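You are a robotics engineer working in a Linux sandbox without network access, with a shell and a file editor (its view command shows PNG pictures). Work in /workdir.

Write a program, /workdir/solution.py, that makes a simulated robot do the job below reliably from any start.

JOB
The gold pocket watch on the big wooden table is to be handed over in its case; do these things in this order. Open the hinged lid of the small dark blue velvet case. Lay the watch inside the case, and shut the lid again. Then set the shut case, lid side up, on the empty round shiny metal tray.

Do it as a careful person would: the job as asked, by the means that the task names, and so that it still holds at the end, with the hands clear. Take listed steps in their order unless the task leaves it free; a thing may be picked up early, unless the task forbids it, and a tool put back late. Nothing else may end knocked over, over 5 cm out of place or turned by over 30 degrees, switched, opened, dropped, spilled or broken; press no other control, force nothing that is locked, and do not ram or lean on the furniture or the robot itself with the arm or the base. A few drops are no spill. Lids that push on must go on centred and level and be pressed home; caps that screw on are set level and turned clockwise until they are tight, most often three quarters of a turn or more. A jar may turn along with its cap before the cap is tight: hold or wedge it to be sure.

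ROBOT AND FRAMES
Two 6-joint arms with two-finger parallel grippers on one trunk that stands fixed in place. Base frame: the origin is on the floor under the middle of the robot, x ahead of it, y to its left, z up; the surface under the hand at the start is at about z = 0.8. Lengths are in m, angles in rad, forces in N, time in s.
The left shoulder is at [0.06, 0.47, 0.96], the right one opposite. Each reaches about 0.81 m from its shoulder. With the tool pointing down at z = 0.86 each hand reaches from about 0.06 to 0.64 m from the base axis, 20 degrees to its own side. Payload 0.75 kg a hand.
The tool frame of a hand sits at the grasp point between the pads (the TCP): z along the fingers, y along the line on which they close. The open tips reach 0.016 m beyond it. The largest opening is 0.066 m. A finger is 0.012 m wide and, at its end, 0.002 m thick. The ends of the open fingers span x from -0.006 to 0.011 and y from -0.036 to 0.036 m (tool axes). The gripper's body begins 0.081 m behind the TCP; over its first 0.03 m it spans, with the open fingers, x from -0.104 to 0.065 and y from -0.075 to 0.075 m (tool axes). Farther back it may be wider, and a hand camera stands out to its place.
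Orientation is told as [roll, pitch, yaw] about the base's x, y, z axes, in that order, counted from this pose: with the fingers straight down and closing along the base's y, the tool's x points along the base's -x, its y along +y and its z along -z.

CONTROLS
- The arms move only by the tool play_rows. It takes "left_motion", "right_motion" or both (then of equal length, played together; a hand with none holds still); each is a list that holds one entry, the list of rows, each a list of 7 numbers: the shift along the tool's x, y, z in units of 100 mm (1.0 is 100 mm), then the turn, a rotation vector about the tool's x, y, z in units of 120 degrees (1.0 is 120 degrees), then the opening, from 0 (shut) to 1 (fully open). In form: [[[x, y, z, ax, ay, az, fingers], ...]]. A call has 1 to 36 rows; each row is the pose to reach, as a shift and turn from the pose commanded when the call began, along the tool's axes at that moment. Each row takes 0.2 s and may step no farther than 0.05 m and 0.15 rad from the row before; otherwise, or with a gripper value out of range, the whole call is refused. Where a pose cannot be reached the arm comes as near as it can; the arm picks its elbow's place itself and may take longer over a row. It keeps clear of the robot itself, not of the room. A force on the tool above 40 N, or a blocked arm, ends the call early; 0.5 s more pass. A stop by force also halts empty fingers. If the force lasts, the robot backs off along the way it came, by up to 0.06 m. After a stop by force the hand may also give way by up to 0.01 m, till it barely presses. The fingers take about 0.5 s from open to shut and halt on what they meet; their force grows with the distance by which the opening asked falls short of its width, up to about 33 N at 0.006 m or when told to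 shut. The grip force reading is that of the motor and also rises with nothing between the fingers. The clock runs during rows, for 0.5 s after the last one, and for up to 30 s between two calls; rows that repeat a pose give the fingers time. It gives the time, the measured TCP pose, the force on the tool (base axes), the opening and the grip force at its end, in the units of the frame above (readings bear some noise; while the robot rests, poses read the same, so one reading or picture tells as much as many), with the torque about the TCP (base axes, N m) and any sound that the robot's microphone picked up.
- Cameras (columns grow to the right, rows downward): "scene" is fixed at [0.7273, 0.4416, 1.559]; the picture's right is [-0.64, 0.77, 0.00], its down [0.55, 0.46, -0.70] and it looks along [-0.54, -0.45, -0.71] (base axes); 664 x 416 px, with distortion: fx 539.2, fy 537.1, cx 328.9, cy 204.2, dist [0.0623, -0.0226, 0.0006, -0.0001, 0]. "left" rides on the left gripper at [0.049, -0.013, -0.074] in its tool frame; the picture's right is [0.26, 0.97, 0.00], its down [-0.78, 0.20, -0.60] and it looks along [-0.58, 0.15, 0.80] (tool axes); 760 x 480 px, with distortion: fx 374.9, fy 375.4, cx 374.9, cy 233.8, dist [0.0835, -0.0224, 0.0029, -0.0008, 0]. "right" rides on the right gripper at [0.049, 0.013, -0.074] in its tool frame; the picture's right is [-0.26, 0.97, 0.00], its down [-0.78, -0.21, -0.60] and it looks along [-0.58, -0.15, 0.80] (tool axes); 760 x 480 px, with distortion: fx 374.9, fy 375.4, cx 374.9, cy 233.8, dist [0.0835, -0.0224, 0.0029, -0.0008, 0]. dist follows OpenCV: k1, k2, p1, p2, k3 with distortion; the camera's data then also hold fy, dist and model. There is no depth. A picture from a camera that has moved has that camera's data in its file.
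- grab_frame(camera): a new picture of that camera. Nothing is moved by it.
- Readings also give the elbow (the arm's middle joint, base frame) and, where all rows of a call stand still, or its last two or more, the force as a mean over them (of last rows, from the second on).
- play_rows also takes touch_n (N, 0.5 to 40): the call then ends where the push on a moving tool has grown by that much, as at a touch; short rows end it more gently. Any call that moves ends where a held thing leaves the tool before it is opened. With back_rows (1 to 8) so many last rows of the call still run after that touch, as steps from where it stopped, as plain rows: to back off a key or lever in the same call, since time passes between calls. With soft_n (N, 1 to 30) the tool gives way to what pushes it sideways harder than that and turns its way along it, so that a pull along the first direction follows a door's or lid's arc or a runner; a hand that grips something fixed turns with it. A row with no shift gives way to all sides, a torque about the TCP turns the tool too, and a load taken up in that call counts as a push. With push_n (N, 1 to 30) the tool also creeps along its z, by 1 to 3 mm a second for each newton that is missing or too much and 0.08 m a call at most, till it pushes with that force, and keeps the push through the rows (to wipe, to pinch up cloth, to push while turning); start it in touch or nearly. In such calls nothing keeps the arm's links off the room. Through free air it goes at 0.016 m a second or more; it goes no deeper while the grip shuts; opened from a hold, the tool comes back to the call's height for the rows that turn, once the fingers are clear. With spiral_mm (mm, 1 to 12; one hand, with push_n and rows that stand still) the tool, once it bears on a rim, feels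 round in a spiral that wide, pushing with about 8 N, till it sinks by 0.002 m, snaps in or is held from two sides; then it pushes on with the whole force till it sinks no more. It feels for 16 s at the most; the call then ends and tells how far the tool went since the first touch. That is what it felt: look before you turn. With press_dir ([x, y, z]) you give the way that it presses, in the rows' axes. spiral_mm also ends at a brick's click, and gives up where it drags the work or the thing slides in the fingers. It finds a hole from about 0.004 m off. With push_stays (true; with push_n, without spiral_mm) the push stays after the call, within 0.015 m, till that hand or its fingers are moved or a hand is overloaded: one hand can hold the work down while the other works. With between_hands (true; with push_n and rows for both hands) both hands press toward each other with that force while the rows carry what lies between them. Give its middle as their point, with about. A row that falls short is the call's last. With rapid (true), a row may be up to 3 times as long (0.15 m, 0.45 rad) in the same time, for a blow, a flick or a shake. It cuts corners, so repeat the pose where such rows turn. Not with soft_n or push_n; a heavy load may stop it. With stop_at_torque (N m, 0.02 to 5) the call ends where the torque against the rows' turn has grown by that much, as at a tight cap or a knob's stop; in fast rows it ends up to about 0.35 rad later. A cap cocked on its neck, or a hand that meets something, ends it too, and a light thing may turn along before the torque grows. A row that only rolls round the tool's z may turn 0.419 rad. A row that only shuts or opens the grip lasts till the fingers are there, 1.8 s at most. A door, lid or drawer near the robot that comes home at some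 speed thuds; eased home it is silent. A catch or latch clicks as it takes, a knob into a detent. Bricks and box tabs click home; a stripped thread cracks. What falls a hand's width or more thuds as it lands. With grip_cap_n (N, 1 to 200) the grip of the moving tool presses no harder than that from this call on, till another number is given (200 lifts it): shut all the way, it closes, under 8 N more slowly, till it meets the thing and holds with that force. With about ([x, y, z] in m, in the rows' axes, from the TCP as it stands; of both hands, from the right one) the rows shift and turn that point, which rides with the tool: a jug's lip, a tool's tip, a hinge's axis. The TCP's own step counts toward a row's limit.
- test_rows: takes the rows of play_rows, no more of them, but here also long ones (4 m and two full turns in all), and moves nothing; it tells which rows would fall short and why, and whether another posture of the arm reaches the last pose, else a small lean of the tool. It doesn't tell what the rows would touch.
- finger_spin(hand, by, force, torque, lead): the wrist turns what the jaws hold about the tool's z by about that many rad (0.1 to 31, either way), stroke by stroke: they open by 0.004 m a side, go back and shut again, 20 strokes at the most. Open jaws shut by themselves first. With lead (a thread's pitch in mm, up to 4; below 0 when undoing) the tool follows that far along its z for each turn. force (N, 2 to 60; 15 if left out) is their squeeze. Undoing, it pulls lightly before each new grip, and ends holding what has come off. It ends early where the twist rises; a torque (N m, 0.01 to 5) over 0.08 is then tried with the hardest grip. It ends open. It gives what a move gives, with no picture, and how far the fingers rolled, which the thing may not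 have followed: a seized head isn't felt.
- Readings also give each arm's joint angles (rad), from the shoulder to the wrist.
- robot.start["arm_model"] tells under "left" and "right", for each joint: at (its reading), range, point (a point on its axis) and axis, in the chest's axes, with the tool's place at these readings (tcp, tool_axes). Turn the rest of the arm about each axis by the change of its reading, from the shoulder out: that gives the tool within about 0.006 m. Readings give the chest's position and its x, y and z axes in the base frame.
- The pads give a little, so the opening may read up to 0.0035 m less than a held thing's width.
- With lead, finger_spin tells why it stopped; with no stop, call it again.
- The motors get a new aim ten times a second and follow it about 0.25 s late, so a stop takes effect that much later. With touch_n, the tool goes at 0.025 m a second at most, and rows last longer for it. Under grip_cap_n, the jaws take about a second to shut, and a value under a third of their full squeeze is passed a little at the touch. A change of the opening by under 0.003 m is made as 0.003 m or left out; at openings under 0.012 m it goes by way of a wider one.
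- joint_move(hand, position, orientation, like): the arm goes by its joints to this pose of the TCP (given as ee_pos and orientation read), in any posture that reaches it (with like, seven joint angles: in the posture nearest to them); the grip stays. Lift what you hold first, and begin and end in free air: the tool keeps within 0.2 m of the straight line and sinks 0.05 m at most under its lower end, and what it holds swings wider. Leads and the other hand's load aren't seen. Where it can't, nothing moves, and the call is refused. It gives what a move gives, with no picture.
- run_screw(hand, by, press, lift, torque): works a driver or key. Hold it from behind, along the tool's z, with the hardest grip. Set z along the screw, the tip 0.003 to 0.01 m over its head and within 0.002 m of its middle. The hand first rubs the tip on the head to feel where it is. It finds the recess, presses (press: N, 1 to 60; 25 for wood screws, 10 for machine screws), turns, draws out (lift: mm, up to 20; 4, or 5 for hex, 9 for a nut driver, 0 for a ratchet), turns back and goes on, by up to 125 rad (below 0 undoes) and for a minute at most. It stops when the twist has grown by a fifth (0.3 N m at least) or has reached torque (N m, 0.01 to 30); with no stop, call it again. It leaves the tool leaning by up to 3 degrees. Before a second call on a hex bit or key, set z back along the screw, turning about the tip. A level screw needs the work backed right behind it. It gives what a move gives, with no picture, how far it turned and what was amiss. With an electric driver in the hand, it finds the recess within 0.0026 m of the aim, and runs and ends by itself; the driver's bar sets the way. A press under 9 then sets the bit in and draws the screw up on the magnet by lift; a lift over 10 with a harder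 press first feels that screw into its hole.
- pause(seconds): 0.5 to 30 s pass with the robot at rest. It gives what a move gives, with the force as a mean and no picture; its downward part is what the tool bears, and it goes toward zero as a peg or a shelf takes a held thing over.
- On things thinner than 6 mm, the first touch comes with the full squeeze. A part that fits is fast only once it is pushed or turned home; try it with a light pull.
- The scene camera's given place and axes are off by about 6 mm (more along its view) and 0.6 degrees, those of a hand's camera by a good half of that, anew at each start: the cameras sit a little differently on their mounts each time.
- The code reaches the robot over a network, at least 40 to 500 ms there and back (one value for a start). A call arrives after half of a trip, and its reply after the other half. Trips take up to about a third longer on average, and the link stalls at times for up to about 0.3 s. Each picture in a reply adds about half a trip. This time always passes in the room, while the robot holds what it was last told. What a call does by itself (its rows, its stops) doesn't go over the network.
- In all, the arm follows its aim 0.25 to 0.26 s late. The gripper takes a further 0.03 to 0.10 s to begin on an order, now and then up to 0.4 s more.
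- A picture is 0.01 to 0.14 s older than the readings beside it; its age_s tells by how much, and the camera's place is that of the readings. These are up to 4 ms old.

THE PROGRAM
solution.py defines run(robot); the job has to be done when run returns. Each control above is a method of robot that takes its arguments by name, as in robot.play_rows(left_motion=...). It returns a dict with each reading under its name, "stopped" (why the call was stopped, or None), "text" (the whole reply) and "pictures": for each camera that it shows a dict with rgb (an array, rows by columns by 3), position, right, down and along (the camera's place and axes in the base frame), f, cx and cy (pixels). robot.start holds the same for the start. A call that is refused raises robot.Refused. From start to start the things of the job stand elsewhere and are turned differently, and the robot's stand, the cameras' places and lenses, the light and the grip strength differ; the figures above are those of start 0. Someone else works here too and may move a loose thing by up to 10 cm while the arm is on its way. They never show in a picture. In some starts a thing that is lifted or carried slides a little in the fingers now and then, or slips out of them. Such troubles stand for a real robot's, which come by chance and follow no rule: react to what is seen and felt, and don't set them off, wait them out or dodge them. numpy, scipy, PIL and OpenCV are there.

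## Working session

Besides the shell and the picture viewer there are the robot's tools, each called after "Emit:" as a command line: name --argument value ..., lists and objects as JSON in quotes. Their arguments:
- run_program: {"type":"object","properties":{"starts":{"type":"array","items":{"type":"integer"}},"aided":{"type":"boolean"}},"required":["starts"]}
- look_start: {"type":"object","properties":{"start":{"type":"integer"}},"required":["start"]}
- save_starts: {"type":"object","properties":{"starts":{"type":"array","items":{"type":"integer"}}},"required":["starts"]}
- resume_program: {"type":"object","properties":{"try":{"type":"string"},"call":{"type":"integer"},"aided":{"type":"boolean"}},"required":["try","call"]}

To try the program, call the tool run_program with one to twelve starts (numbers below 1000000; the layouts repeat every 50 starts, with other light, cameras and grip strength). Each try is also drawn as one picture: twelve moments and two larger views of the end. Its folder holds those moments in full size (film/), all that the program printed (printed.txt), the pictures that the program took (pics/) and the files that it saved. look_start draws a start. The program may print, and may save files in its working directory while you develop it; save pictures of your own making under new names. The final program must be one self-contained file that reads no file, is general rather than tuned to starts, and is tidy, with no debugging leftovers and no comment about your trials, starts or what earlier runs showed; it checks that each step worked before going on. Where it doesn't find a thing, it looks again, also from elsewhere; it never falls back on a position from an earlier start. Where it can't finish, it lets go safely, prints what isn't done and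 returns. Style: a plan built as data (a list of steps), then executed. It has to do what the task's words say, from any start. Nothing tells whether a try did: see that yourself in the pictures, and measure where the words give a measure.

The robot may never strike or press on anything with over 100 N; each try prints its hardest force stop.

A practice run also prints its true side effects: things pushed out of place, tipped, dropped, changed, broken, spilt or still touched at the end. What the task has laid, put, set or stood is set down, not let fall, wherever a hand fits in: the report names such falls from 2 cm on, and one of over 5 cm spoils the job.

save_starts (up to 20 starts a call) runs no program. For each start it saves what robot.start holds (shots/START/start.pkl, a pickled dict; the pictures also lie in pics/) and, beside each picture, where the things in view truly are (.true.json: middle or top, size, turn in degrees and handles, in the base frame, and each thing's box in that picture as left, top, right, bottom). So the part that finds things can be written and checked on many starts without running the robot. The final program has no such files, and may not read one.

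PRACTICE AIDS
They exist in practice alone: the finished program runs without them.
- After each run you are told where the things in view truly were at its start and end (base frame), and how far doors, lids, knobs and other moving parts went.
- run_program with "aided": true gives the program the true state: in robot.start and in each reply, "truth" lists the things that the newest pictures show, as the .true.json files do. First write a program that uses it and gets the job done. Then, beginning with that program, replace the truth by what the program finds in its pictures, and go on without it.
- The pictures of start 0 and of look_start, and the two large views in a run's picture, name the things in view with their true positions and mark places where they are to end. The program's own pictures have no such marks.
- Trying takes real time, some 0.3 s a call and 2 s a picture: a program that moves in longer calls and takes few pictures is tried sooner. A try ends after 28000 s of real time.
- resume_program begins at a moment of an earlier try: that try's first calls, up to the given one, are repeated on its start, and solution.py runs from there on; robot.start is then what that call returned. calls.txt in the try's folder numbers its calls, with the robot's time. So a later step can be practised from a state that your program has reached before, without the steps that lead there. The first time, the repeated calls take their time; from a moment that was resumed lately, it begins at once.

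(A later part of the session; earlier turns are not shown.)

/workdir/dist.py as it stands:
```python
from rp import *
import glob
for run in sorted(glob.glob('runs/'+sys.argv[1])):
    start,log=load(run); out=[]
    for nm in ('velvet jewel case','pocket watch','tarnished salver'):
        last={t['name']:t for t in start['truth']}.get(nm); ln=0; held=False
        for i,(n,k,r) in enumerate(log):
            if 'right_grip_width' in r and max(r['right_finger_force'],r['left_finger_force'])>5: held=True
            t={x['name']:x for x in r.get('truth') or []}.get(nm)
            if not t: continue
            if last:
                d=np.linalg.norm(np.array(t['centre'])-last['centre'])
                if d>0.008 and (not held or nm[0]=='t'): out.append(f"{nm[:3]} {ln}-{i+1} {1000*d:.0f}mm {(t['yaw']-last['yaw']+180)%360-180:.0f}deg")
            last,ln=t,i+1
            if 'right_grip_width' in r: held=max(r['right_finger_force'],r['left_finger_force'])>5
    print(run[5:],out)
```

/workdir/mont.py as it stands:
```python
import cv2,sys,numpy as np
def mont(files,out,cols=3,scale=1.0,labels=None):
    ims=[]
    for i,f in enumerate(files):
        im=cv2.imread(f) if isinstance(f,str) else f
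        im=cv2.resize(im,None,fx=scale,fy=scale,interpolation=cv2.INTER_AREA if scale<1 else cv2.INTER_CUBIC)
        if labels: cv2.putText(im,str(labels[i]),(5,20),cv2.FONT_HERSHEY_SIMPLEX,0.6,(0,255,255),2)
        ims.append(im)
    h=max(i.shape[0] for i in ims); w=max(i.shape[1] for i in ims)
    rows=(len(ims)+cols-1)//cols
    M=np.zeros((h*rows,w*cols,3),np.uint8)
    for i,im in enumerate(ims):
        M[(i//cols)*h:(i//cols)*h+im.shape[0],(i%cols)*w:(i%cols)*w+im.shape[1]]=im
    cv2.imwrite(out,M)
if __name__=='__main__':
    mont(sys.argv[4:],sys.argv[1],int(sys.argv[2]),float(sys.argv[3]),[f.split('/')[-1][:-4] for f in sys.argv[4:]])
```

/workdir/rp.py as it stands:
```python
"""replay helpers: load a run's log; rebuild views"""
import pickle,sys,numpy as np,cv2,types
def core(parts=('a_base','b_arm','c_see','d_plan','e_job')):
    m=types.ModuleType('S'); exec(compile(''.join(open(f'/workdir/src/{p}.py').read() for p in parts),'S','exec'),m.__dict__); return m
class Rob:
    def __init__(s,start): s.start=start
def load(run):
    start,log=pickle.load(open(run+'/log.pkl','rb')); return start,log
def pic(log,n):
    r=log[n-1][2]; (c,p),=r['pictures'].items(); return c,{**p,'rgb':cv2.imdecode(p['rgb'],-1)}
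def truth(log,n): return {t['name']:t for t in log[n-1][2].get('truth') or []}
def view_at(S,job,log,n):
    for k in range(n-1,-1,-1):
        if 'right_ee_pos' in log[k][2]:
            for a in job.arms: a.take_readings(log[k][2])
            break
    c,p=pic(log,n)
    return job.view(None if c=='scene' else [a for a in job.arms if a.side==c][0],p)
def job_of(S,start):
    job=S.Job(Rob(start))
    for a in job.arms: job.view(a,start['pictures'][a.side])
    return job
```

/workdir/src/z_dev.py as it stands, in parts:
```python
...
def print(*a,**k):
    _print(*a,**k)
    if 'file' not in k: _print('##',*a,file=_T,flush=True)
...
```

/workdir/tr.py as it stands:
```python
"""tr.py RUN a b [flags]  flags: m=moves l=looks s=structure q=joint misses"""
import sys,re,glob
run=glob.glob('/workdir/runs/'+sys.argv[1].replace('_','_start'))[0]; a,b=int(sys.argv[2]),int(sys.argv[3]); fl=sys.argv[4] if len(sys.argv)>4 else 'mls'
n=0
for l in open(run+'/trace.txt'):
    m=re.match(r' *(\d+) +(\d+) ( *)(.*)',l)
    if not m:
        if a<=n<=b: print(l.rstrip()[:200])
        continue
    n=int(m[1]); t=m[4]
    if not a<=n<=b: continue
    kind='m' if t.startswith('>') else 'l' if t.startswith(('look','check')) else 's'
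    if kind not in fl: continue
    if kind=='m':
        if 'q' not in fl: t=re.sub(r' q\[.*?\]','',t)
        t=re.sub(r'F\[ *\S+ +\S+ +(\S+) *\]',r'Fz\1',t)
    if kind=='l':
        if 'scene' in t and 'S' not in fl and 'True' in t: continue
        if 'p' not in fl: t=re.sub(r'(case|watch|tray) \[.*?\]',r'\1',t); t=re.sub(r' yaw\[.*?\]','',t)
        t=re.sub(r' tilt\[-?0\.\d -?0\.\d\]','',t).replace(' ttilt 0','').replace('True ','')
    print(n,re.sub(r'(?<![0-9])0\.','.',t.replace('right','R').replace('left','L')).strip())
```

Emit:
run_program --starts '[13,19,15,24,25,26,27,28,29,30,31,32]' --aided true

```text
start 13: the program ran to its end; ended at 291 s after 179 calls; force stops 0; side effects: none; picture: runs/014_start13/film.png
truly, at the start (base frame, m): jewel case lid middle [0.403, -0.228, 0.829], turned to -0.0 degrees (shut 0.0, open 100.0); pocket watch middle [0.451, -0.061, 0.806], turned 3.0 degrees; jewel case inside top [0.403, -0.228, 0.806], turned 128.0 degrees; velvet jewel case middle [0.403, -0.228, 0.811], turned 128.0 degrees; tarnished salver middle [0.468, 0.121, 0.808], turned 178.0 degrees; napkin ring middle [0.37, -0.4, 0.813], turned 90.0 degrees; leather coaster middle [0.625, -0.41, 0.803], turned 90.0 degrees; leather coaster middle [0.625, -0.31, 0.803], turned 90.0 degrees; lighter trigger middle [0.615, -0.592, 0.823], slid to -0.0 (shut 0.0, open 0.005); candle lighter middle [0.615, -0.62, 0.81], turned -90.0 degrees; leather coaster middle [0.625, -0.21, 0.803], turned 90.0 degrees; walnut middle [0.644, -0.009, 0.82], turned -45.0 degrees; juice glass middle [0.65, 0.13, 0.843], turned 90.0 degrees; walnut middle [0.644, -0.051, 0.82], turned 50.0 degrees
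truly, at the end (base frame, m): jewel case lid middle [0.467, 0.12, 0.833], turned to -0.0 degrees (shut 0.0, open 100.0); jewel case inside top [0.467, 0.12, 0.81], turned 106.0 degrees; velvet jewel case middle [0.467, 0.12, 0.815], turned 106.0 degrees; tarnished salver middle [0.468, 0.121, 0.808], turned 178.0 degrees; napkin ring middle [0.37, -0.4, 0.813], turned 90.0 degrees; lighter trigger middle [0.615, -0.592, 0.823], slid to -0.0 (shut 0.0, open 0.005); candle lighter middle [0.615, -0.62, 0.81], turned -90.0 degrees; leather coaster middle [0.625, -0.41, 0.803], turned 90.0 degrees
truly, parts that move: jewel case lid turns from 0 (shut) to 100 (open) degrees: -0 at the start, -0 to 99.7 on the way, -0 at the end; lighter trigger slides from 0 (shut) to 5 (open) mm: -0 at the start, -0 to -0 on the way, -0 at the end
open the lid: the case is not as it was
open the lid: the right arm cannot reach along its path
Done: the watch is in its shut case on the tray.
calls 179 t 290 real 944 near (0.054, 'napkin ring')

start 19: the program ran to its end; ended at 215 s after 145 calls; force stops 0; side effects: none; picture: runs/014_start19/film.png
truly, at the start (base frame, m): jewel case lid middle [0.386, -0.198, 0.829], turned to -0.0 degrees (shut 0.0, open 100.0); pocket watch middle [0.287, -0.163, 0.806], turned -164.0 degrees; jewel case inside top [0.386, -0.198, 0.806], turned -28.0 degrees; velvet jewel case middle [0.386, -0.198, 0.811], turned -28.0 degrees; tarnished salver middle [0.356, 0.24, 0.808], turned -82.0 degrees; napkin ring middle [0.32, -0.45, 0.813], turned 90.0 degrees; juice glass middle [0.6, 0.08, 0.843], turned 90.0 degrees; walnut middle [0.594, -0.059, 0.82], turned -45.0 degrees; walnut middle [0.594, -0.101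, 0.82], turned 50.0 degrees; walnut middle [0.63, -0.038, 0.82], turned -78.0 degrees; leather coaster middle [0.575, -0.36, 0.803], turned 90.0 degrees; leather coaster middle [0.575, -0.26, 0.803], turned 90.0 degrees; nut dish middle [0.63, -0.08, 0.81], turned 90.0 degrees; orange half middle [0.63, 0.22, 0.826], turned 90.0 degrees; walnut middle [0.63, -0.122, 0.82], turned 102.0 degrees; walnut middle [0.666, -0.059, 0.82], turned -130.0 degrees
truly, at the end (base frame, m): jewel case lid middle [0.357, 0.241, 0.833], turned to -0.0 degrees (shut 0.0, open 100.0); jewel case inside top [0.356, 0.241, 0.81], turned 30.0 degrees; velvet jewel case middle [0.356, 0.241, 0.815], turned 30.0 degrees; tarnished salver middle [0.356, 0.24, 0.808], turned -82.0 degrees; napkin ring middle [0.32, -0.45, 0.813], turned 90.0 degrees; leather coaster middle [0.575, -0.46, 0.803], turned 90.0 degrees; leather coaster middle [0.575, -0.36, 0.803], turned 90.0 degrees; lighter trigger middle [0.565, -0.642, 0.823], slid to -0.0 (shut 0.0, open 0.005); candle lighter middle [0.565, -0.67, 0.81], turned -90.0 degrees; leather coaster middle [0.575, -0.26, 0.803], turned 90.0 degrees
truly, parts that move: jewel case lid turns from 0 (shut) to 100 (open) degrees: -0 at the start, -0 to 98.3 on the way, -0 at the end; lighter trigger slides from 0 (shut) to 5 (open) mm: -0 at the start, -0 to -0 on the way, -0 at the end
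Done: the watch is in its shut case on the tray.
calls 145 t 214 real 637 near (0.107, 'nut dish')

start 15: the program ran to its end; ended at 268 s after 207 calls; force stops 0; side effects: none; picture: runs/014_start15/film.png
truly, at the start (base frame, m): jewel case lid middle [0.538, -0.142, 0.829], turned to -0.0 degrees (shut 0.0, open 100.0); pocket watch middle [0.416, -0.185, 0.806], turned -116.0 degrees; jewel case inside top [0.538, -0.142, 0.806], turned 83.0 degrees; velvet jewel case middle [0.538, -0.142, 0.811], turned 83.0 degrees; tarnished salver middle [0.432, 0.217, 0.808], turned -49.0 degrees; juice glass middle [0.65, 0.08, 0.843], turned 90.0 degrees; walnut middle [0.644, -0.059, 0.82], turned -45.0 degrees; walnut middle [0.644, -0.101, 0.82], turned 50.0 degrees; walnut middle [0.68, -0.038, 0.82], turned -78.0 degrees; nut dish middle [0.68, -0.08, 0.81], turned 90.0 degrees; orange half middle [0.68, 0.22, 0.826], turned 90.0 degrees; napkin ring middle [0.37, -0.45, 0.813], turned 90.0 degrees; orange half middle [0.646, 0.28, 0.826], turned 90.0 degrees; walnut middle [0.68, -0.122, 0.82], turned 102.0 degrees; walnut middle [0.716, -0.059, 0.82], turned -130.0 degrees; side plate middle [0.68, 0.26, 0.81], turned 90.0 degrees
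truly, at the end (base frame, m): jewel case lid middle [0.433, 0.213, 0.833], turned to -0.0 degrees (shut 0.0, open 100.0); jewel case inside top [0.433, 0.213, 0.81], turned 15.0 degrees; velvet jewel case middle [0.433, 0.213, 0.815], turned 15.0 degrees; tarnished salver middle [0.432, 0.217, 0.808], turned -49.0 degrees; napkin ring middle [0.37, -0.45, 0.813], turned 90.0 degrees; leather coaster middle [0.625, -0.46, 0.803], turned 90.0 degrees; leather coaster middle [0.625, -0.36, 0.803], turned 90.0 degrees; lighter trigger middle [0.615, -0.642, 0.823], slid to -0.0 (shut 0.0, open 0.005); candle lighter middle [0.615, -0.67, 0.81], turned -90.0 degrees
truly, parts that move: jewel case lid turns from 0 (shut) to 100 (open) degrees: -0 at the start, -0 to 97.2 on the way, -0 at the end; lighter trigger slides from 0 (shut) to 5 (open) mm: -0 at the start, -0 to -0 on the way, -0 at the end
lay the watch in the case: the right arm was stopped: stopped in row 7 (right hand): the held thing left the tool; the commanded pose is now the measured one
set the case on the tray: the case is not as it was
Done: the watch is in its shut case on the tray.
calls 207 t 268 real 899 near (0.049, 'nut dish')

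start 24: the program ran to its end; ended at 200 s after 121 calls; force stops 0; side effects: none; picture: runs/014_start24/film.png
truly, at the start (base frame, m): jewel case lid middle [0.352, -0.224, 0.829], turned to -0.0 degrees (shut 0.0, open 100.0); pocket watch middle [0.278, -0.131, 0.806], turned -145.0 degrees; jewel case inside top [0.352, -0.224, 0.806], turned -5.0 degrees; velvet jewel case middle [0.352, -0.224, 0.811], turned -5.0 degrees; tarnished salver middle [0.338, 0.104, 0.808], turned -180.0 degrees; napkin ring middle [0.32, -0.45, 0.813], turned 90.0 degrees; leather coaster middle [0.575, -0.36, 0.803], turned 90.0 degrees; leather coaster middle [0.575, -0.46, 0.803], turned 90.0 degrees; leather coaster middle [0.575, -0.26, 0.803], turned 90.0 degrees; walnut middle [0.594, -0.059, 0.82], turned -45.0 degrees; walnut middle [0.594, -0.101, 0.82], turned 50.0 degrees; juice glass middle [0.6, 0.08, 0.843], turned 90.0 degrees; walnut middle [0.63, -0.038, 0.82], turned -78.0 degrees; candle lighter middle [0.565, -0.67, 0.81], turned -90.0 degrees; nut dish middle [0.63, -0.08, 0.81], turned 90.0 degrees; walnut middle [0.63, -0.122, 0.82], turned 102.0 degrees
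truly, at the end (base frame, m): jewel case lid middle [0.34, 0.106, 0.833], turned to -0.0 degrees (shut 0.0, open 100.0); pocket watch middle [0.341, 0.108, 0.816], turned -150.0 degrees; jewel case inside top [0.341, 0.106, 0.81], turned -90.0 degrees; velvet jewel case middle [0.341, 0.106, 0.815], turned -90.0 degrees; tarnished salver middle [0.338, 0.104, 0.808], turned -180.0 degrees; napkin ring middle [0.32, -0.45, 0.813], turned 90.0 degrees; leather coaster middle [0.575, -0.46, 0.803], turned 90.0 degrees; leather coaster middle [0.575, -0.36, 0.803], turned 90.0 degrees; lighter trigger middle [0.565, -0.642, 0.823], slid to -0.0 (shut 0.0, open 0.005); candle lighter middle [0.565, -0.67, 0.81], turned -90.0 degrees; orange half middle [0.596, 0.28, 0.826], turned 90.0 degrees; leather coaster middle [0.575, -0.26, 0.803], turned 90.0 degrees
truly, parts that move: jewel case lid turns from 0 (shut) to 100 (open) degrees: -0 at the start, -0 to 98.6 on the way, -0 at the end; lighter trigger slides from 0 (shut) to 5 (open) mm: -0 at the start, -0 to -0 on the way, -0 at the end
Done: the watch is in its shut case on the tray.
calls 121 t 200 real 617 near (0.053, 'leather coaster')

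start 25: the program ran to its end; ended at 310 s after 220 calls; force stops 0; side effects: none; picture: runs/014_start25/film.png
truly, at the start (base frame, m): jewel case lid middle [0.411, -0.302, 0.829], turned to -0.0 degrees (shut 0.0, open 100.0); pocket watch middle [0.419, -0.028, 0.806], turned -84.0 degrees; jewel case inside top [0.411, -0.302, 0.806], turned 74.0 degrees; velvet jewel case middle [0.411, -0.302, 0.811], turned 74.0 degrees; tarnished salver middle [0.381, 0.236, 0.808], turned 61.0 degrees; napkin ring middle [0.32, -0.45, 0.813], turned 90.0 degrees; leather coaster middle [0.575, -0.36, 0.803], turned 90.0 degrees; leather coaster middle [0.575, -0.26, 0.803], turned 90.0 degrees; leather coaster middle [0.575, -0.46, 0.803], turned 90.0 degrees; juice glass middle [0.6, 0.08, 0.843], turned 90.0 degrees; walnut middle [0.594, -0.059, 0.82], turned -45.0 degrees; walnut middle [0.594, -0.101, 0.82], turned 50.0 degrees; walnut middle [0.63, -0.038, 0.82], turned -78.0 degrees; walnut middle [0.63, -0.122, 0.82], turned 102.0 degrees; nut dish middle [0.63, -0.08, 0.81], turned 90.0 degrees; candle lighter middle [0.565, -0.67, 0.81], turned -90.0 degrees
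truly, at the end (base frame, m): jewel case lid middle [0.382, 0.236, 0.833], turned to -0.0 degrees (shut 0.0, open 100.0); jewel case inside top [0.382, 0.236, 0.81], turned 90.0 degrees; velvet jewel case middle [0.382, 0.236, 0.815], turned 90.0 degrees; tarnished salver middle [0.381, 0.236, 0.808], turned 62.0 degrees; napkin ring middle [0.32, -0.45, 0.813], turned 90.0 degrees; leather coaster middle [0.575, -0.46, 0.803], turned 90.0 degrees; leather coaster middle [0.575, -0.36, 0.803], turned 90.0 degrees; lighter trigger middle [0.565, -0.642, 0.823], slid to -0.0 (shut 0.0, open 0.005); candle lighter middle [0.565, -0.67, 0.81], turned -90.0 degrees; leather coaster middle [0.575, -0.26, 0.803], turned 90.0 degrees
truly, parts that move: jewel case lid turns from 0 (shut) to 100 (open) degrees: -0 at the start, -0 to 98 on the way, -0 at the end; lighter trigger slides from 0 (shut) to 5 (open) mm: -0 at the start, -0 to -0 on the way, -0 at the end
set the case on the tray: the right arm was stopped: stopped in row 8 (right hand): the held thing left the tool; the commanded pose is now the measured one
set the case on the tray: the case has slid down in the fingers
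set the case on the tray: the left arm was stopped: stopped in row 8 (left hand): the held thing left the tool; the commanded pose is now the measured one
Done: the watch is in its shut case on the tray.
calls 220 t 309 real 983 near (0.063, 'leather coaster')

start 26: the program ran to its end; ended at 235 s after 158 calls; force stops 0; side effects: none; picture: runs/014_start26/film.png
truly, at the start (base frame, m): jewel case lid middle [0.468, -0.126, 0.829], turned to -0.0 degrees (shut 0.0, open 100.0); pocket watch middle [0.413, 0.071, 0.806], turned -129.0 degrees; jewel case inside top [0.468, -0.126, 0.806], turned -114.0 degrees; velvet jewel case middle [0.468, -0.126, 0.811], turned -114.0 degrees; tarnished salver middle [0.389, 0.229, 0.808], turned -96.0 degrees; napkin ring middle [0.32, -0.35, 0.813], turned 90.0 degrees; leather coaster middle [0.575, -0.16, 0.803], turned 90.0 degrees; leather coaster middle [0.575, -0.26, 0.803], turned 90.0 degrees; leather coaster middle [0.575, -0.36, 0.803], turned 90.0 degrees; walnut middle [0.594, -0.001, 0.82], turned 50.0 degrees; walnut middle [0.63, -0.022, 0.82], turned 102.0 degrees; walnut middle [0.594, 0.041, 0.82], turned -45.0 degrees; nut dish middle [0.63, 0.02, 0.81], turned 90.0 degrees; walnut middle [0.666, -0.001, 0.82], turned 135.0 degrees; walnut middle [0.63, 0.062, 0.82], turned -78.0 degrees; juice glass middle [0.6, 0.18, 0.843], turned 90.0 degrees
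truly, at the end (base frame, m): jewel case lid middle [0.389, 0.23, 0.833], turned to -0.0 degrees (shut 0.0, open 100.0); jewel case inside top [0.389, 0.23, 0.81], turned -105.0 degrees; velvet jewel case middle [0.389, 0.23, 0.815], turned -105.0 degrees; tarnished salver middle [0.389, 0.229, 0.808], turned -96.0 degrees; napkin ring middle [0.32, -0.35, 0.813], turned 90.0 degrees; lighter trigger middle [0.565, -0.542, 0.823], slid to -0.0 (shut 0.0, open 0.005); candle lighter middle [0.565, -0.57, 0.81], turned -90.0 degrees; leather coaster middle [0.575, -0.36, 0.803], turned 90.0 degrees; leather coaster middle [0.575, -0.26, 0.803], turned 90.0 degrees
truly, parts that move: jewel case lid turns from 0 (shut) to 100 (open) degrees: -0 at the start, -0 to 96.8 on the way, -0 at the end; lighter trigger slides from 0 (shut) to 5 (open) mm: -0 at the start, -0 to -0 on the way, -0 at the end
Done: the watch is in its shut case on the tray.
calls 158 t 234 real 771 near (0.034, 'leather coaster')

start 27: the program ran to its end; ended at 252 s after 187 calls; force stops 0; side effects: none; picture: runs/014_start27/film.png
truly, at the start (base frame, m): jewel case lid middle [0.473, -0.211, 0.829], turned to -0.0 degrees (shut 0.0, open 100.0); pocket watch middle [0.458, 0.037, 0.806], turned 122.0 degrees; jewel case inside top [0.473, -0.211, 0.806], turned -18.0 degrees; velvet jewel case middle [0.473, -0.211, 0.811], turned -18.0 degrees; tarnished salver middle [0.366, 0.307, 0.808], turned 160.0 degrees; napkin ring middle [0.32, -0.35, 0.813], turned 90.0 degrees; leather coaster middle [0.575, -0.26, 0.803], turned 90.0 degrees; leather coaster middle [0.575, -0.16, 0.803], turned 90.0 degrees; leather coaster middle [0.575, -0.36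, 0.803], turned 90.0 degrees; walnut middle [0.594, 0.041, 0.82], turned -45.0 degrees; walnut middle [0.594, -0.001, 0.82], turned 50.0 degrees; juice glass middle [0.6, 0.18, 0.843], turned 90.0 degrees; walnut middle [0.63, 0.062, 0.82], turned -78.0 degrees; walnut middle [0.63, -0.022, 0.82], turned 102.0 degrees; nut dish middle [0.63, 0.02, 0.81], turned 90.0 degrees; walnut middle [0.666, 0.041, 0.82], turned -130.0 degrees
truly, at the end (base frame, m): jewel case lid middle [0.367, 0.31, 0.833], turned to -0.0 degrees (shut 0.0, open 100.0); jewel case inside top [0.367, 0.31, 0.81], turned 45.0 degrees; velvet jewel case middle [0.367, 0.31, 0.815], turned 45.0 degrees; tarnished salver middle [0.366, 0.307, 0.808], turned 160.0 degrees; napkin ring middle [0.32, -0.35, 0.813], turned 90.0 degrees; lighter trigger middle [0.565, -0.542, 0.823], slid to -0.0 (shut 0.0, open 0.005); candle lighter middle [0.565, -0.57, 0.81], turned -90.0 degrees; leather coaster middle [0.575, -0.36, 0.803], turned 90.0 degrees; orange half middle [0.596, 0.38, 0.826], turned 90.0 degrees; leather coaster middle [0.575, -0.26, 0.803], turned 90.0 degrees; side plate middle [0.63, 0.36, 0.81], turned 90.0 degrees; orange half middle [0.63, 0.32, 0.826], turned 90.0 degrees
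truly, parts that move: jewel case lid turns from 0 (shut) to 100 (open) degrees: -0 at the start, -0 to 98 on the way, -0 at the end; lighter trigger slides from 0 (shut) to 5 (open) mm: -0 at the start, -0 to -0 on the way, -0 at the end
open the lid: the case does not show where it was
Done: the watch is in its shut case on the tray.
calls 187 t 252 real 808 near (0.054, 'napkin ring')

start 28: the program ran to its end; ended at 278 s after 193 calls; force stops 0; side effects: none; picture: runs/014_start28/film.png
truly, at the start (base frame, m): jewel case lid middle [0.433, -0.127, 0.829], turned to -0.0 degrees (shut 0.0, open 100.0); pocket watch middle [0.33, -0.026, 0.806], turned -142.0 degrees; jewel case inside top [0.433, -0.127, 0.806], turned 152.0 degrees; velvet jewel case middle [0.433, -0.127, 0.811], turned 152.0 degrees; tarnished salver middle [0.422, 0.142, 0.808], turned 12.0 degrees; juice glass middle [0.65, 0.13, 0.843], turned 90.0 degrees; walnut middle [0.644, -0.009, 0.82], turned -45.0 degrees; napkin ring middle [0.37, -0.4, 0.813], turned 90.0 degrees; walnut middle [0.644, -0.051, 0.82], turned 50.0 degrees; walnut middle [0.68, 0.012, 0.82], turned -78.0 degrees; nut dish middle [0.68, -0.03, 0.81], turned 90.0 degrees; walnut middle [0.68, -0.072, 0.82], turned 102.0 degrees; orange half middle [0.68, 0.27, 0.826], turned 90.0 degrees; walnut middle [0.716, -0.009, 0.82], turned -130.0 degrees; orange half middle [0.646, 0.33, 0.826], turned 90.0 degrees; walnut middle [0.716, -0.051, 0.82], turned 135.0 degrees
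truly, at the end (base frame, m): jewel case lid middle [0.424, 0.142, 0.833], turned to -0.0 degrees (shut 0.0, open 100.0); jewel case inside top [0.424, 0.142, 0.81], turned -89.0 degrees; velvet jewel case middle [0.424, 0.142, 0.815], turned -89.0 degrees; tarnished salver middle [0.422, 0.142, 0.808], turned 12.0 degrees; napkin ring middle [0.37, -0.4, 0.813], turned 90.0 degrees; lighter trigger middle [0.615, -0.592, 0.823], slid to -0.0 (shut 0.0, open 0.005); candle lighter middle [0.615, -0.62, 0.81], turned -90.0 degrees; leather coaster middle [0.625, -0.41, 0.803], turned 90.0 degrees
truly, parts that move: jewel case lid turns from 0 (shut) to 100 (open) degrees: -0 at the start, -0 to 100 on the way, -0 at the end; lighter trigger slides from 0 (shut) to 5 (open) mm: -0 at the start, -0 to -0 on the way, -0 at the end
lay the watch in the case: the watch is not as it was
Done: the watch is in its shut case on the tray.
calls 193 t 278 real 928 near (0.094, 'leather coaster')

start 29: the program ran to its end; ended at 291 s after 166 calls; force stops 0; side effects: none; picture: runs/014_start29/film.png
truly, at the start (base frame, m): jewel case lid middle [0.53, -0.128, 0.829], turned to -0.0 degrees (shut 0.0, open 100.0); pocket watch middle [0.362, -0.128, 0.806], turned -80.0 degrees; jewel case inside top [0.53, -0.128, 0.806], turned -56.0 degrees; velvet jewel case middle [0.53, -0.128, 0.811], turned -56.0 degrees; tarnished salver middle [0.397, 0.243, 0.808], turned 35.0 degrees; napkin ring middle [0.37, -0.4, 0.813], turned 90.0 degrees; leather coaster middle [0.625, -0.21, 0.803], turned 90.0 degrees; leather coaster middle [0.625, -0.31, 0.803], turned 90.0 degrees; leather coaster middle [0.625, -0.41, 0.803], turned 90.0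 degrees; walnut middle [0.644, -0.051, 0.82], turned 50.0 degrees; walnut middle [0.68, -0.072, 0.82], turned 102.0 degrees; walnut middle [0.644, -0.009, 0.82], turned -45.0 degrees
truly, at the end (base frame, m): jewel case lid middle [0.394, 0.244, 0.833], turned to -0.0 degrees (shut 0.0, open 100.0); jewel case inside top [0.394, 0.244, 0.81], turned 165.0 degrees; velvet jewel case middle [0.394, 0.244, 0.815], turned 165.0 degrees; tarnished salver middle [0.397, 0.243, 0.808], turned 35.0 degrees; napkin ring middle [0.37, -0.4, 0.813], turned 90.0 degrees; lighter trigger middle [0.615, -0.592, 0.823], slid to -0.0 (shut 0.0, open 0.005); candle lighter middle [0.615, -0.62, 0.81], turned -90.0 degrees; leather coaster middle [0.625, -0.41, 0.803], turned 90.0 degrees
truly, parts that move: jewel case lid turns from 0 (shut) to 100 (open) degrees: -0 at the start, -0 to 96.8 on the way, -0 at the end; lighter trigger slides from 0 (shut) to 5 (open) mm: -0 at the start, -0 to -0 on the way, -0 at the end
Done: the watch is in its shut case on the tray.
calls 166 t 290 real 944 near (0.039, 'side plate')

start 30: the program ran to its end; ended at 219 s after 152 calls; force stops 0; side effects: none; picture: runs/014_start30/film.png
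truly, at the start (base frame, m): jewel case lid middle [0.38, -0.259, 0.829], turned to -0.0 degrees (shut 0.0, open 100.0); pocket watch middle [0.414, -0.059, 0.806], turned 128.0 degrees; jewel case inside top [0.38, -0.259, 0.806], turned -14.0 degrees; velvet jewel case middle [0.38, -0.259, 0.811], turned -14.0 degrees; tarnished salver middle [0.412, 0.188, 0.808], turned -172.0 degrees; napkin ring middle [0.32, -0.4, 0.813], turned 90.0 degrees; walnut middle [0.594, -0.009, 0.82], turned -45.0 degrees; walnut middle [0.594, -0.051, 0.82], turned 50.0 degrees; juice glass middle [0.6, 0.13, 0.843], turned 90.0 degrees; leather coaster middle [0.575, -0.31, 0.803], turned 90.0 degrees; leather coaster middle [0.575, -0.41, 0.803], turned 90.0 degrees; walnut middle [0.63, 0.012, 0.82], turned -78.0 degrees; leather coaster middle [0.575, -0.21, 0.803], turned 90.0 degrees; walnut middle [0.63, -0.072, 0.82], turned 102.0 degrees; nut dish middle [0.63, -0.03, 0.81], turned 90.0 degrees; walnut middle [0.666, -0.009, 0.82], turned -130.0 degrees
truly, at the end (base frame, m): jewel case lid middle [0.412, 0.189, 0.833], turned to -0.0 degrees (shut 0.0, open 100.0); jewel case inside top [0.412, 0.19, 0.81], turned 0.0 degrees; velvet jewel case middle [0.412, 0.19, 0.815], turned 0.0 degrees; tarnished salver middle [0.412, 0.188, 0.808], turned -172.0 degrees; napkin ring middle [0.32, -0.4, 0.813], turned 90.0 degrees; lighter trigger middle [0.565, -0.592, 0.823], slid to -0.0 (shut 0.0, open 0.005); candle lighter middle [0.565, -0.62, 0.81], turned -90.0 degrees; leather coaster middle [0.575, -0.41, 0.803], turned 90.0 degrees; leather coaster middle [0.575, -0.31, 0.803], turned 90.0 degrees
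truly, parts that move: jewel case lid turns from 0 (shut) to 100 (open) degrees: -0 at the start, -0 to 100 on the way, -0 at the end; lighter trigger slides from 0 (shut) to 5 (open) mm: -0 at the start, -0 to -0 on the way, -0 at the end
shut the lid: the fingers did not take the tab
Done: the watch is in its shut case on the tray.
calls 152 t 219 real 678 near (0.049, 'napkin ring')

start 31: the program ran to its end; ended at 271 s after 163 calls; force stops 0; side effects: none; picture: runs/014_start31/film.png
truly, at the start (base frame, m): jewel case lid middle [0.48, -0.229, 0.829], turned to -0.0 degrees (shut 0.0, open 100.0); pocket watch middle [0.328, 0.011, 0.806], turned -56.0 degrees; jewel case inside top [0.48, -0.229, 0.806], turned -58.0 degrees; velvet jewel case middle [0.48, -0.229, 0.811], turned -58.0 degrees; tarnished salver middle [0.318, 0.216, 0.808], turned -109.0 degrees; napkin ring middle [0.32, -0.35, 0.813], turned 90.0 degrees; walnut middle [0.594, 0.041, 0.82], turned -45.0 degrees; walnut middle [0.594, -0.001, 0.82], turned 50.0 degrees; juice glass middle [0.6, 0.18, 0.843], turned 90.0 degrees; walnut middle [0.63, 0.062, 0.82], turned -78.0 degrees; leather coaster middle [0.575, -0.26, 0.803], turned 90.0 degrees; walnut middle [0.63, -0.022, 0.82], turned 102.0 degrees; nut dish middle [0.63, 0.02, 0.81], turned 90.0 degrees; leather coaster middle [0.575, -0.36, 0.803], turned 90.0 degrees; leather coaster middle [0.575, -0.16, 0.803], turned 90.0 degrees; walnut middle [0.666, 0.041, 0.82], turned -130.0 degrees
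truly, at the end (base frame, m): jewel case lid middle [0.315, 0.214, 0.833], turned to -0.0 degrees (shut 0.0, open 100.0); jewel case inside top [0.316, 0.214, 0.81], turned -120.0 degrees; velvet jewel case middle [0.316, 0.214, 0.815], turned -120.0 degrees; tarnished salver middle [0.318, 0.216, 0.808], turned -109.0 degrees; napkin ring middle [0.32, -0.35, 0.813], turned 90.0 degrees; lighter trigger middle [0.565, -0.542, 0.823], slid to -0.0 (shut 0.0, open 0.005); candle lighter middle [0.565, -0.57, 0.81], turned -90.0 degrees; orange half middle [0.596, 0.38, 0.826], turned 90.0 degrees; leather coaster middle [0.575, -0.36, 0.803], turned 90.0 degrees; side plate middle [0.63, 0.36, 0.81], turned 90.0 degrees; leather coaster middle [0.575, -0.26, 0.803], turned 90.0 degrees; orange half middle [0.63, 0.32, 0.826], turned 90.0 degrees
truly, parts that move: jewel case lid turns from 0 (shut) to 100 (open) degrees: -0 at the start, -0 to 96.6 on the way, -0 at the end; lighter trigger slides from 0 (shut) to 5 (open) mm: -0 at the start, -0 to -0 on the way, -0 at the end
Done: the watch is in its shut case on the tray.
calls 163 t 270 real 858 near (0.036, 'leather coaster')

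start 32: the program ran to its end; ended at 167 s after 124 calls; force stops 0; side effects: none; picture: runs/014_start32/film.png
truly, at the start (base frame, m): jewel case lid middle [0.386, -0.211, 0.829], turned to -0.0 degrees (shut 0.0, open 100.0); pocket watch middle [0.368, -0.108, 0.806], turned -67.0 degrees; jewel case inside top [0.386, -0.211, 0.806], turned 100.0 degrees; velvet jewel case middle [0.386, -0.211, 0.811], turned 100.0 degrees; tarnished salver middle [0.343, 0.114, 0.808], turned -92.0 degrees; napkin ring middle [0.32, -0.45, 0.813], turned 90.0 degrees; leather coaster middle [0.575, -0.46, 0.803], turned 90.0 degrees; leather coaster middle [0.575, -0.36, 0.803], turned 90.0 degrees; candle lighter middle [0.565, -0.67, 0.81], turned -90.0 degrees; leather coaster middle [0.575, -0.26, 0.803], turned 90.0 degrees; juice glass middle [0.6, 0.08, 0.843], turned 90.0 degrees; walnut middle [0.594, -0.059, 0.82], turned -45.0 degrees; candle snuffer middle [0.67, -0.644, 0.82], turned -90.0 degrees; walnut middle [0.594, -0.101, 0.82], turned 50.0 degrees; walnut middle [0.63, -0.038, 0.82], turned -78.0 degrees; napkin middle [0.75, -0.4, 0.802], its own corners [[0.831, -0.482, 0.801], [0.832, -0.475, 0.802], [0.826, -0.477, 0.803], [0.824, -0.479, 0.804]], 26% lying open
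truly, at the end (base frame, m): jewel case lid middle [0.342, 0.116, 0.833], turned to -0.0 degrees (shut 0.0, open 100.0); pocket watch middle [0.342, 0.114, 0.816], turned 2.0 degrees; jewel case inside top [0.342, 0.116, 0.81], turned 61.0 degrees; velvet jewel case middle [0.342, 0.116, 0.815], turned 61.0 degrees; tarnished salver middle [0.343, 0.114, 0.808], turned -92.0 degrees; napkin ring middle [0.32, -0.45, 0.813], turned 90.0 degrees; leather coaster middle [0.575, -0.46, 0.803], turned 90.0 degrees; leather coaster middle [0.575, -0.36, 0.803], turned 90.0 degrees; lighter trigger middle [0.565, -0.642, 0.823], slid to -0.0 (shut 0.0, open 0.005); candle lighter middle [0.565, -0.67, 0.81], turned -90.0 degrees; water jug middle [0.64, 0.62, 0.905], turned -70.0 degrees; orange half middle [0.596, 0.28, 0.826], turned 90.0 degrees; leather coaster middle [0.575, -0.26, 0.803], turned 90.0 degrees
truly, parts that move: jewel case lid turns from 0 (shut) to 100 (open) degrees: -0 at the start, -0 to 97.6 on the way, -0 at the end; lighter trigger slides from 0 (shut) to 5 (open) mm: -0 at the start, -0 to -0 on the way, -0 at the end
lay the watch in the case: the watch is not as it was
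Done: the watch is in its shut case on the tray.
calls 124 t 166 real 524 near (0.07, 'nut dish')
```

```bash
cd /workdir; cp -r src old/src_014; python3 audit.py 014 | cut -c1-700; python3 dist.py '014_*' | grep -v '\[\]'
```

```text
014_13 cR cR wR cR cL  F26 | 11:the case is not as it was; 34:the right arm cannot reach along its path | low 172lc.67 | tilt 
014_15 cR wR wR cR cL cL  F35 | 64:stopped in row 7 (right hand):; 66:the right arm was stopped: stopped in row 7 (; 160:case ERR-1.4 2.3 -0.0 179.6; 160:the case is not as it was | low 191lc.69 194lc.56 197lc.57 200lc.58 204lc.64 | tilt 
014_19 wR cR cL  F31 |  | low 3sw.71 | tilt 
014_24 wR cR  F27 |  | low 27rc.69 121sc.62 | tilt 
014_25 cR wR cR cR cR cL cL  F25 | 126:stopped in row 8 (right hand):; 128:the right arm was stopped: stopped in row 8 (; 146:None ['heard: thud']; 149:the case has slid down in the fingers; 185:stopped in row 8 (left hand): ; 187:the left arm was stopped: stopped in row 8 (l | low 213lc.52 220sc.72 | tilt 
014_26 cR wR cR cL  F28 |  | low 151lc.69 | tilt 
014_27 cR cR wR cR cL  F30 | 13:the case does not show where it was | low 13rcF.37 | tilt 95w4
014_28 cR wR wR cR cL  F25 | 63:the watch is not as it was | low 186lc.62 190lc.73 | tilt 
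014_29 cR wR cR cL  F33 |  | low 166sc.65 | tilt 
014_30 wR cR cL  F22 | 69:the fingers did not take the tab | low  | tilt 
014_31 cR wR cR cL  F25 |  | low 163sc.68 | tilt 
014_32 wR wR cR  F29 | 39:the watch is not as it was; 111:case ERR14.8 -5.5 -0.1 -0.5; 114:case ERR14.5 -5.2 0.1 -1.4; 117:case ERR14.6 -5.1 0.4 -1.3; 121:case ERR14.7 -5.3 -0.2 -1.3 | low 117rc.68 121rc.72 124sc.71 | tilt 
014_start13 ['vel 9-10 58mm 0deg', 'vel 10-11 19mm 0deg']
014_start15 ['vel 158-159 22mm -1deg', 'poc 147-176 23mm -2deg']
014_start27 ['vel 11-12 73mm 2deg']
014_start28 ['poc 61-62 50mm 1deg']
014_start32 ['poc 37-38 58mm 0deg']
```

```bash
cd /workdir; python3 tr.py 014_13 28 38 lsm | cut -c1-170; echo; python3 tr.py 014_30 62 76 lsm | cut -c1-170; echo; python3 tr.py 014_15 152 166 lsmS | cut -c1-170; python3 - <<'E'
from rp import *
start,log=load('runs/014_start30')
for n in (68,69): print(n,log[n-1][0],log[n-1][1].get('grip_cap_n'),{k:v for k,v in log[n-1][2].items() if k in('t','right_grip_width','right_finger_force','right_contact_force')})
E
R=runs/014_start30; ls $R/d06*; python3 mont.py v/a.png 2 0.9 $R/d067_right_case.jpg runs/013_start21/d096_right_case.jpg
```

```text
28 > R [437.8 -297.5 817.1][-10.1 .0] miss[-.2 -1.3 -.1] Fz4.5
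29 check R  1.00/.26/.0 case lid[.0] ERR[-3.1 -9.2 -.1] [-.6] tlid -.0 grip[-.0 22.3 5.2][-90.5 -.3] w59.6
30 > R [437.7 -295.4 805.5][-10.3 -.2] miss[-.3 .7 1.3] Fz12.6
31 check R  1.00/.25/.1 case lid[.0] ERR[-2.2 -9.3 .2] [.1] tlid -.0 grip[-.0 22.4 5.1][-90.5 -.6] w59.6
31 let_go
32 grip (.066,) -> 66.1 f .1
33 > R [437.0 -292.9 850.6][-10.5 -.9] miss[-.4 1.7 .8] Fz-9.
34 look R .97/.49/.5 case lid[.0] ERR[-2.4 -9.3 -.0] [-.1] tlid -.0
34 swing_lid
34 close_in R case
## open the lid: the right arm cannot reach along its path
34 recover
35 > R [436.5 -291.3 920.9][-10.7 -.6] miss[-.8 1.6 .9] Fz-8.7
36 find_tab
36 swing_lid
36 close_in R case
36 hover R
38 > R [469.4 -238.5 920.7][80.3 13.9] miss[-.8 1.1 1.6] Fz-3.5

62 > R [382.0 -255.0 863.0][-102.0 5.8] miss[-1.5 -1.0 -2.0] Fz-1.2
63 look R .98/.67/.6 case lid[97.6] ERR[1.0 2.5 -.0] [-.2] tlid 97.8
63 look R 1.00/1.00/.2 watch ERR[.8 2.1 .7] [-1.6]
63 swing_lid
63 close_in R case
64 > R [393.6 -202.6 905.3][-102.4 -20.6] miss[-.4 .5 .1] Fz-3.6
65 look R .95/.59/.8 case lid[97.4] ERR[.9 2.5 -.0] [-.2] tlid 97.8
66 > R [392.8 -210.6 884.2][-102.3 -20.8] miss[.6 .4 -.2] Fz6.5
67 look R .99/.51/.6 case lid[97.2] ERR[1.0 2.6 -.0] [-.3] tlid 97.8
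68 grip (.0, 10) -> 24.5 f 8.3
69 grip (.0, 10) -> 22.8 f 9.4
## shut the lid: the fingers did not take the tab
69 recover
70 grip (.0348,) -> 35.0 f .0
71 > R [390.5 -207.4 921.2][-102.2 -10.0] miss[.4 .9 1.3] Fz1.3
72 swing_lid
72 close_in R case
73 > R [390.4 -204.6 906.3][-100.4 -20.5] miss[.8 -.2 1.3] Fz-2.9
74 look R .96/.54/.8 case lid[98.8] ERR[.7 3.1 -.0] [-.1] tlid 99.6
75 > R [389.7 -202.7 904.4][-100.4 -22.2] miss[.4 -.4 -.1] Fz-2.7
76 look R .95/.55/.6 case lid[98.7] ERR[.7 3.1 -.0] [-.1] tlid 99.6

152 look L .99/.97/.5 case lid[-.1] ERR[-1.9 2.3 -.1] [.0] tlid -.0
153 > L [369.3 -45.8 845.8][150.1 23.8] miss[-.5 -1.4 -1.2] Fz-2.9
154 look L .98/.93/.6 case lid[-.0] ERR[-2.0 2.1 -.1] [.0] tlid -.0
155 > L [368.2 -44.9 846.0][150.1 23.6] miss[-1.5 -.5 -.9] Fz-4.6
156 look L .99/.96/.4 case lid[-.0] ERR[-2.1 2.2 -.1] [.0] tlid -.0
157 > L [368.0 -46.1 845.9][150.1 23.5] miss[-1.6 -1.6 -1.1] Fz-5.4
158 look L .99/.96/.5 case lid[-.0] ERR[-1.9 2.1 -.1] [.1] tlid -.0
159 > L [385.5 -64.2 839.2][149.9 26.4] miss[-.2 -10.0 32.1] Fz19.8
160 look L .02/.59/.7 .25/.62/5.9 .93/.93/5.4 .99/.93/.5 .99/.93/.5 case lid[.0] ERR[-1.4 2.3 -.0] [179.6] tlid -.0
## set the case on the tray: the case is not as it was
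160 recover
161 > L [358.8 -24.6 919.0][150.0 13.2] miss[-1.8 -.4 -.9] Fz-9.2
162 look scene .98/1.00/.6 case lid[.0] ERR[-1.7 3.3 -.1] [.5] tlid -.0
162 look scene 1.00/1.00/.1 tray ERR[.7 3.2 .0]
162 find_tab
162 move case cost 1.7 L grip[.0 -17.0 7.9][-90.0 36.0] to[432.7 220.2 804.0][285.0] final True (.0s)
162 pick case L
162 close_in L case
162 hover L
163 > L [331.9 -27.7 918.1][148.5 35.5] miss[-.1 -1.8 -1.9] Fz-1.5
164 look L .99/.82/.5 case lid[.0] ERR[-1.6 3.2 -.1] [.5] tlid -.0
165 > L [358.0 -44.1 879.2][148.9 35.6] miss[-.4 -1.7 1.4] Fz1.9
166 look L .99/.86/.5 case lid[.0] ERR[-1.6 3.2 -.1] [.5] tlid -.0
68 play_rows 10 {'t': 96.2, 'right_contact_force': [4.5, 7.1, 6.5], 'right_grip_width': 0.0245, 'right_finger_force': 8.3}
69 play_rows 10 {'t': 98.0, 'right_contact_force': [0.2, 5.1, 8.7], 'right_grip_width': 0.0228, 'right_finger_force': 9.4}
runs/014_start30/d061_right_watch.jpg
runs/014_start30/d063_right_case.jpg
runs/014_start30/d063_right_watch.jpg
runs/014_start30/d065_right_case.jpg
runs/014_start30/d067_right_case.jpg
```

View /workdir/v/a.png

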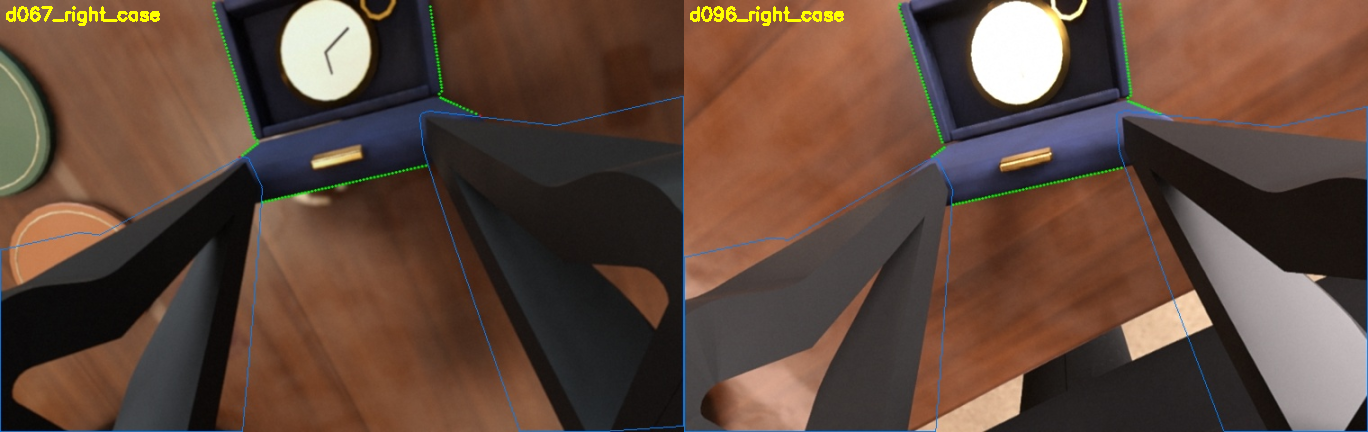

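```bash
cd /workdir; grep -E "^(15[0-9]|160) " runs/014_start15/trace.txt | grep ">" | cut -c1-200; python3 - <<'E'
from rp import *
start,log=load('runs/014_start15')
for n in range(156,163):
    t=truth(log,n).get('velvet jewel case'); print(n,log[n-1][0],log[n-1][2].get('t'),t and (t['centre'],t['yaw']),len(log[n-1][1].get('left_motion',[[]])[0]))
E
R=runs/014_start15; python3 mont.py v/a.png 2 0.9 $R/d158_left_case.jpg $R/d160_left_case.jpg
```

```text
151   210   > left [368.5 -45.1 845.2][149.9 23.4] miss[-1.2 -0.8 -1.8] q[-1.9 4.1 -4.2 17.5 1.4 -10.0] F[-9.7 17.5  2.7]
153   211   > left [369.3 -45.8 845.8][150.1 23.8] miss[-0.5 -1.4 -1.2] q[-1.3 3.5 -3.4 11.4 -3.3 -3.5] F[  9.8 -20.1  -2.9]
155   213   > left [368.2 -44.9 846.0][150.1 23.6] miss[-1.5 -0.5 -0.9] q[0.8 2.0 -2.4 7.9 3.5 -2.0] F[ 3.7 -7.2 -4.6]
157   215   > left [368.0 -46.1 845.9][150.1 23.5] miss[-1.6 -1.6 -1.1] q[-1.5 2.4 -2.9 19.5 -2.4 -7.5] F[ 3.8 -8.6 -5.4]
159   217   > left [385.5 -64.2 839.2][149.9 26.4] miss[-0.2 -10.0 32.1] q[6.7 -43.1 -17.1 6.1 7.6 0.5] F[-16.7  24.2  19.8]
156 grab_frame None ([0.402, -0.064, 0.811], -30.0) 0
157 play_rows 214.8 ([0.402, -0.064, 0.811], -30.0) 5
158 grab_frame None ([0.402, -0.064, 0.811], -30.0) 0
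159 play_rows 217.2 ([0.417, -0.08, 0.811], -31.0) 8
160 grab_frame None ([0.417, -0.08, 0.811], -31.0) 0
161 play_rows 220.6 ([0.418, -0.081, 0.811], -32.0) 9
162 grab_frame None ([0.418, -0.081, 0.811], -32.0) 0
```

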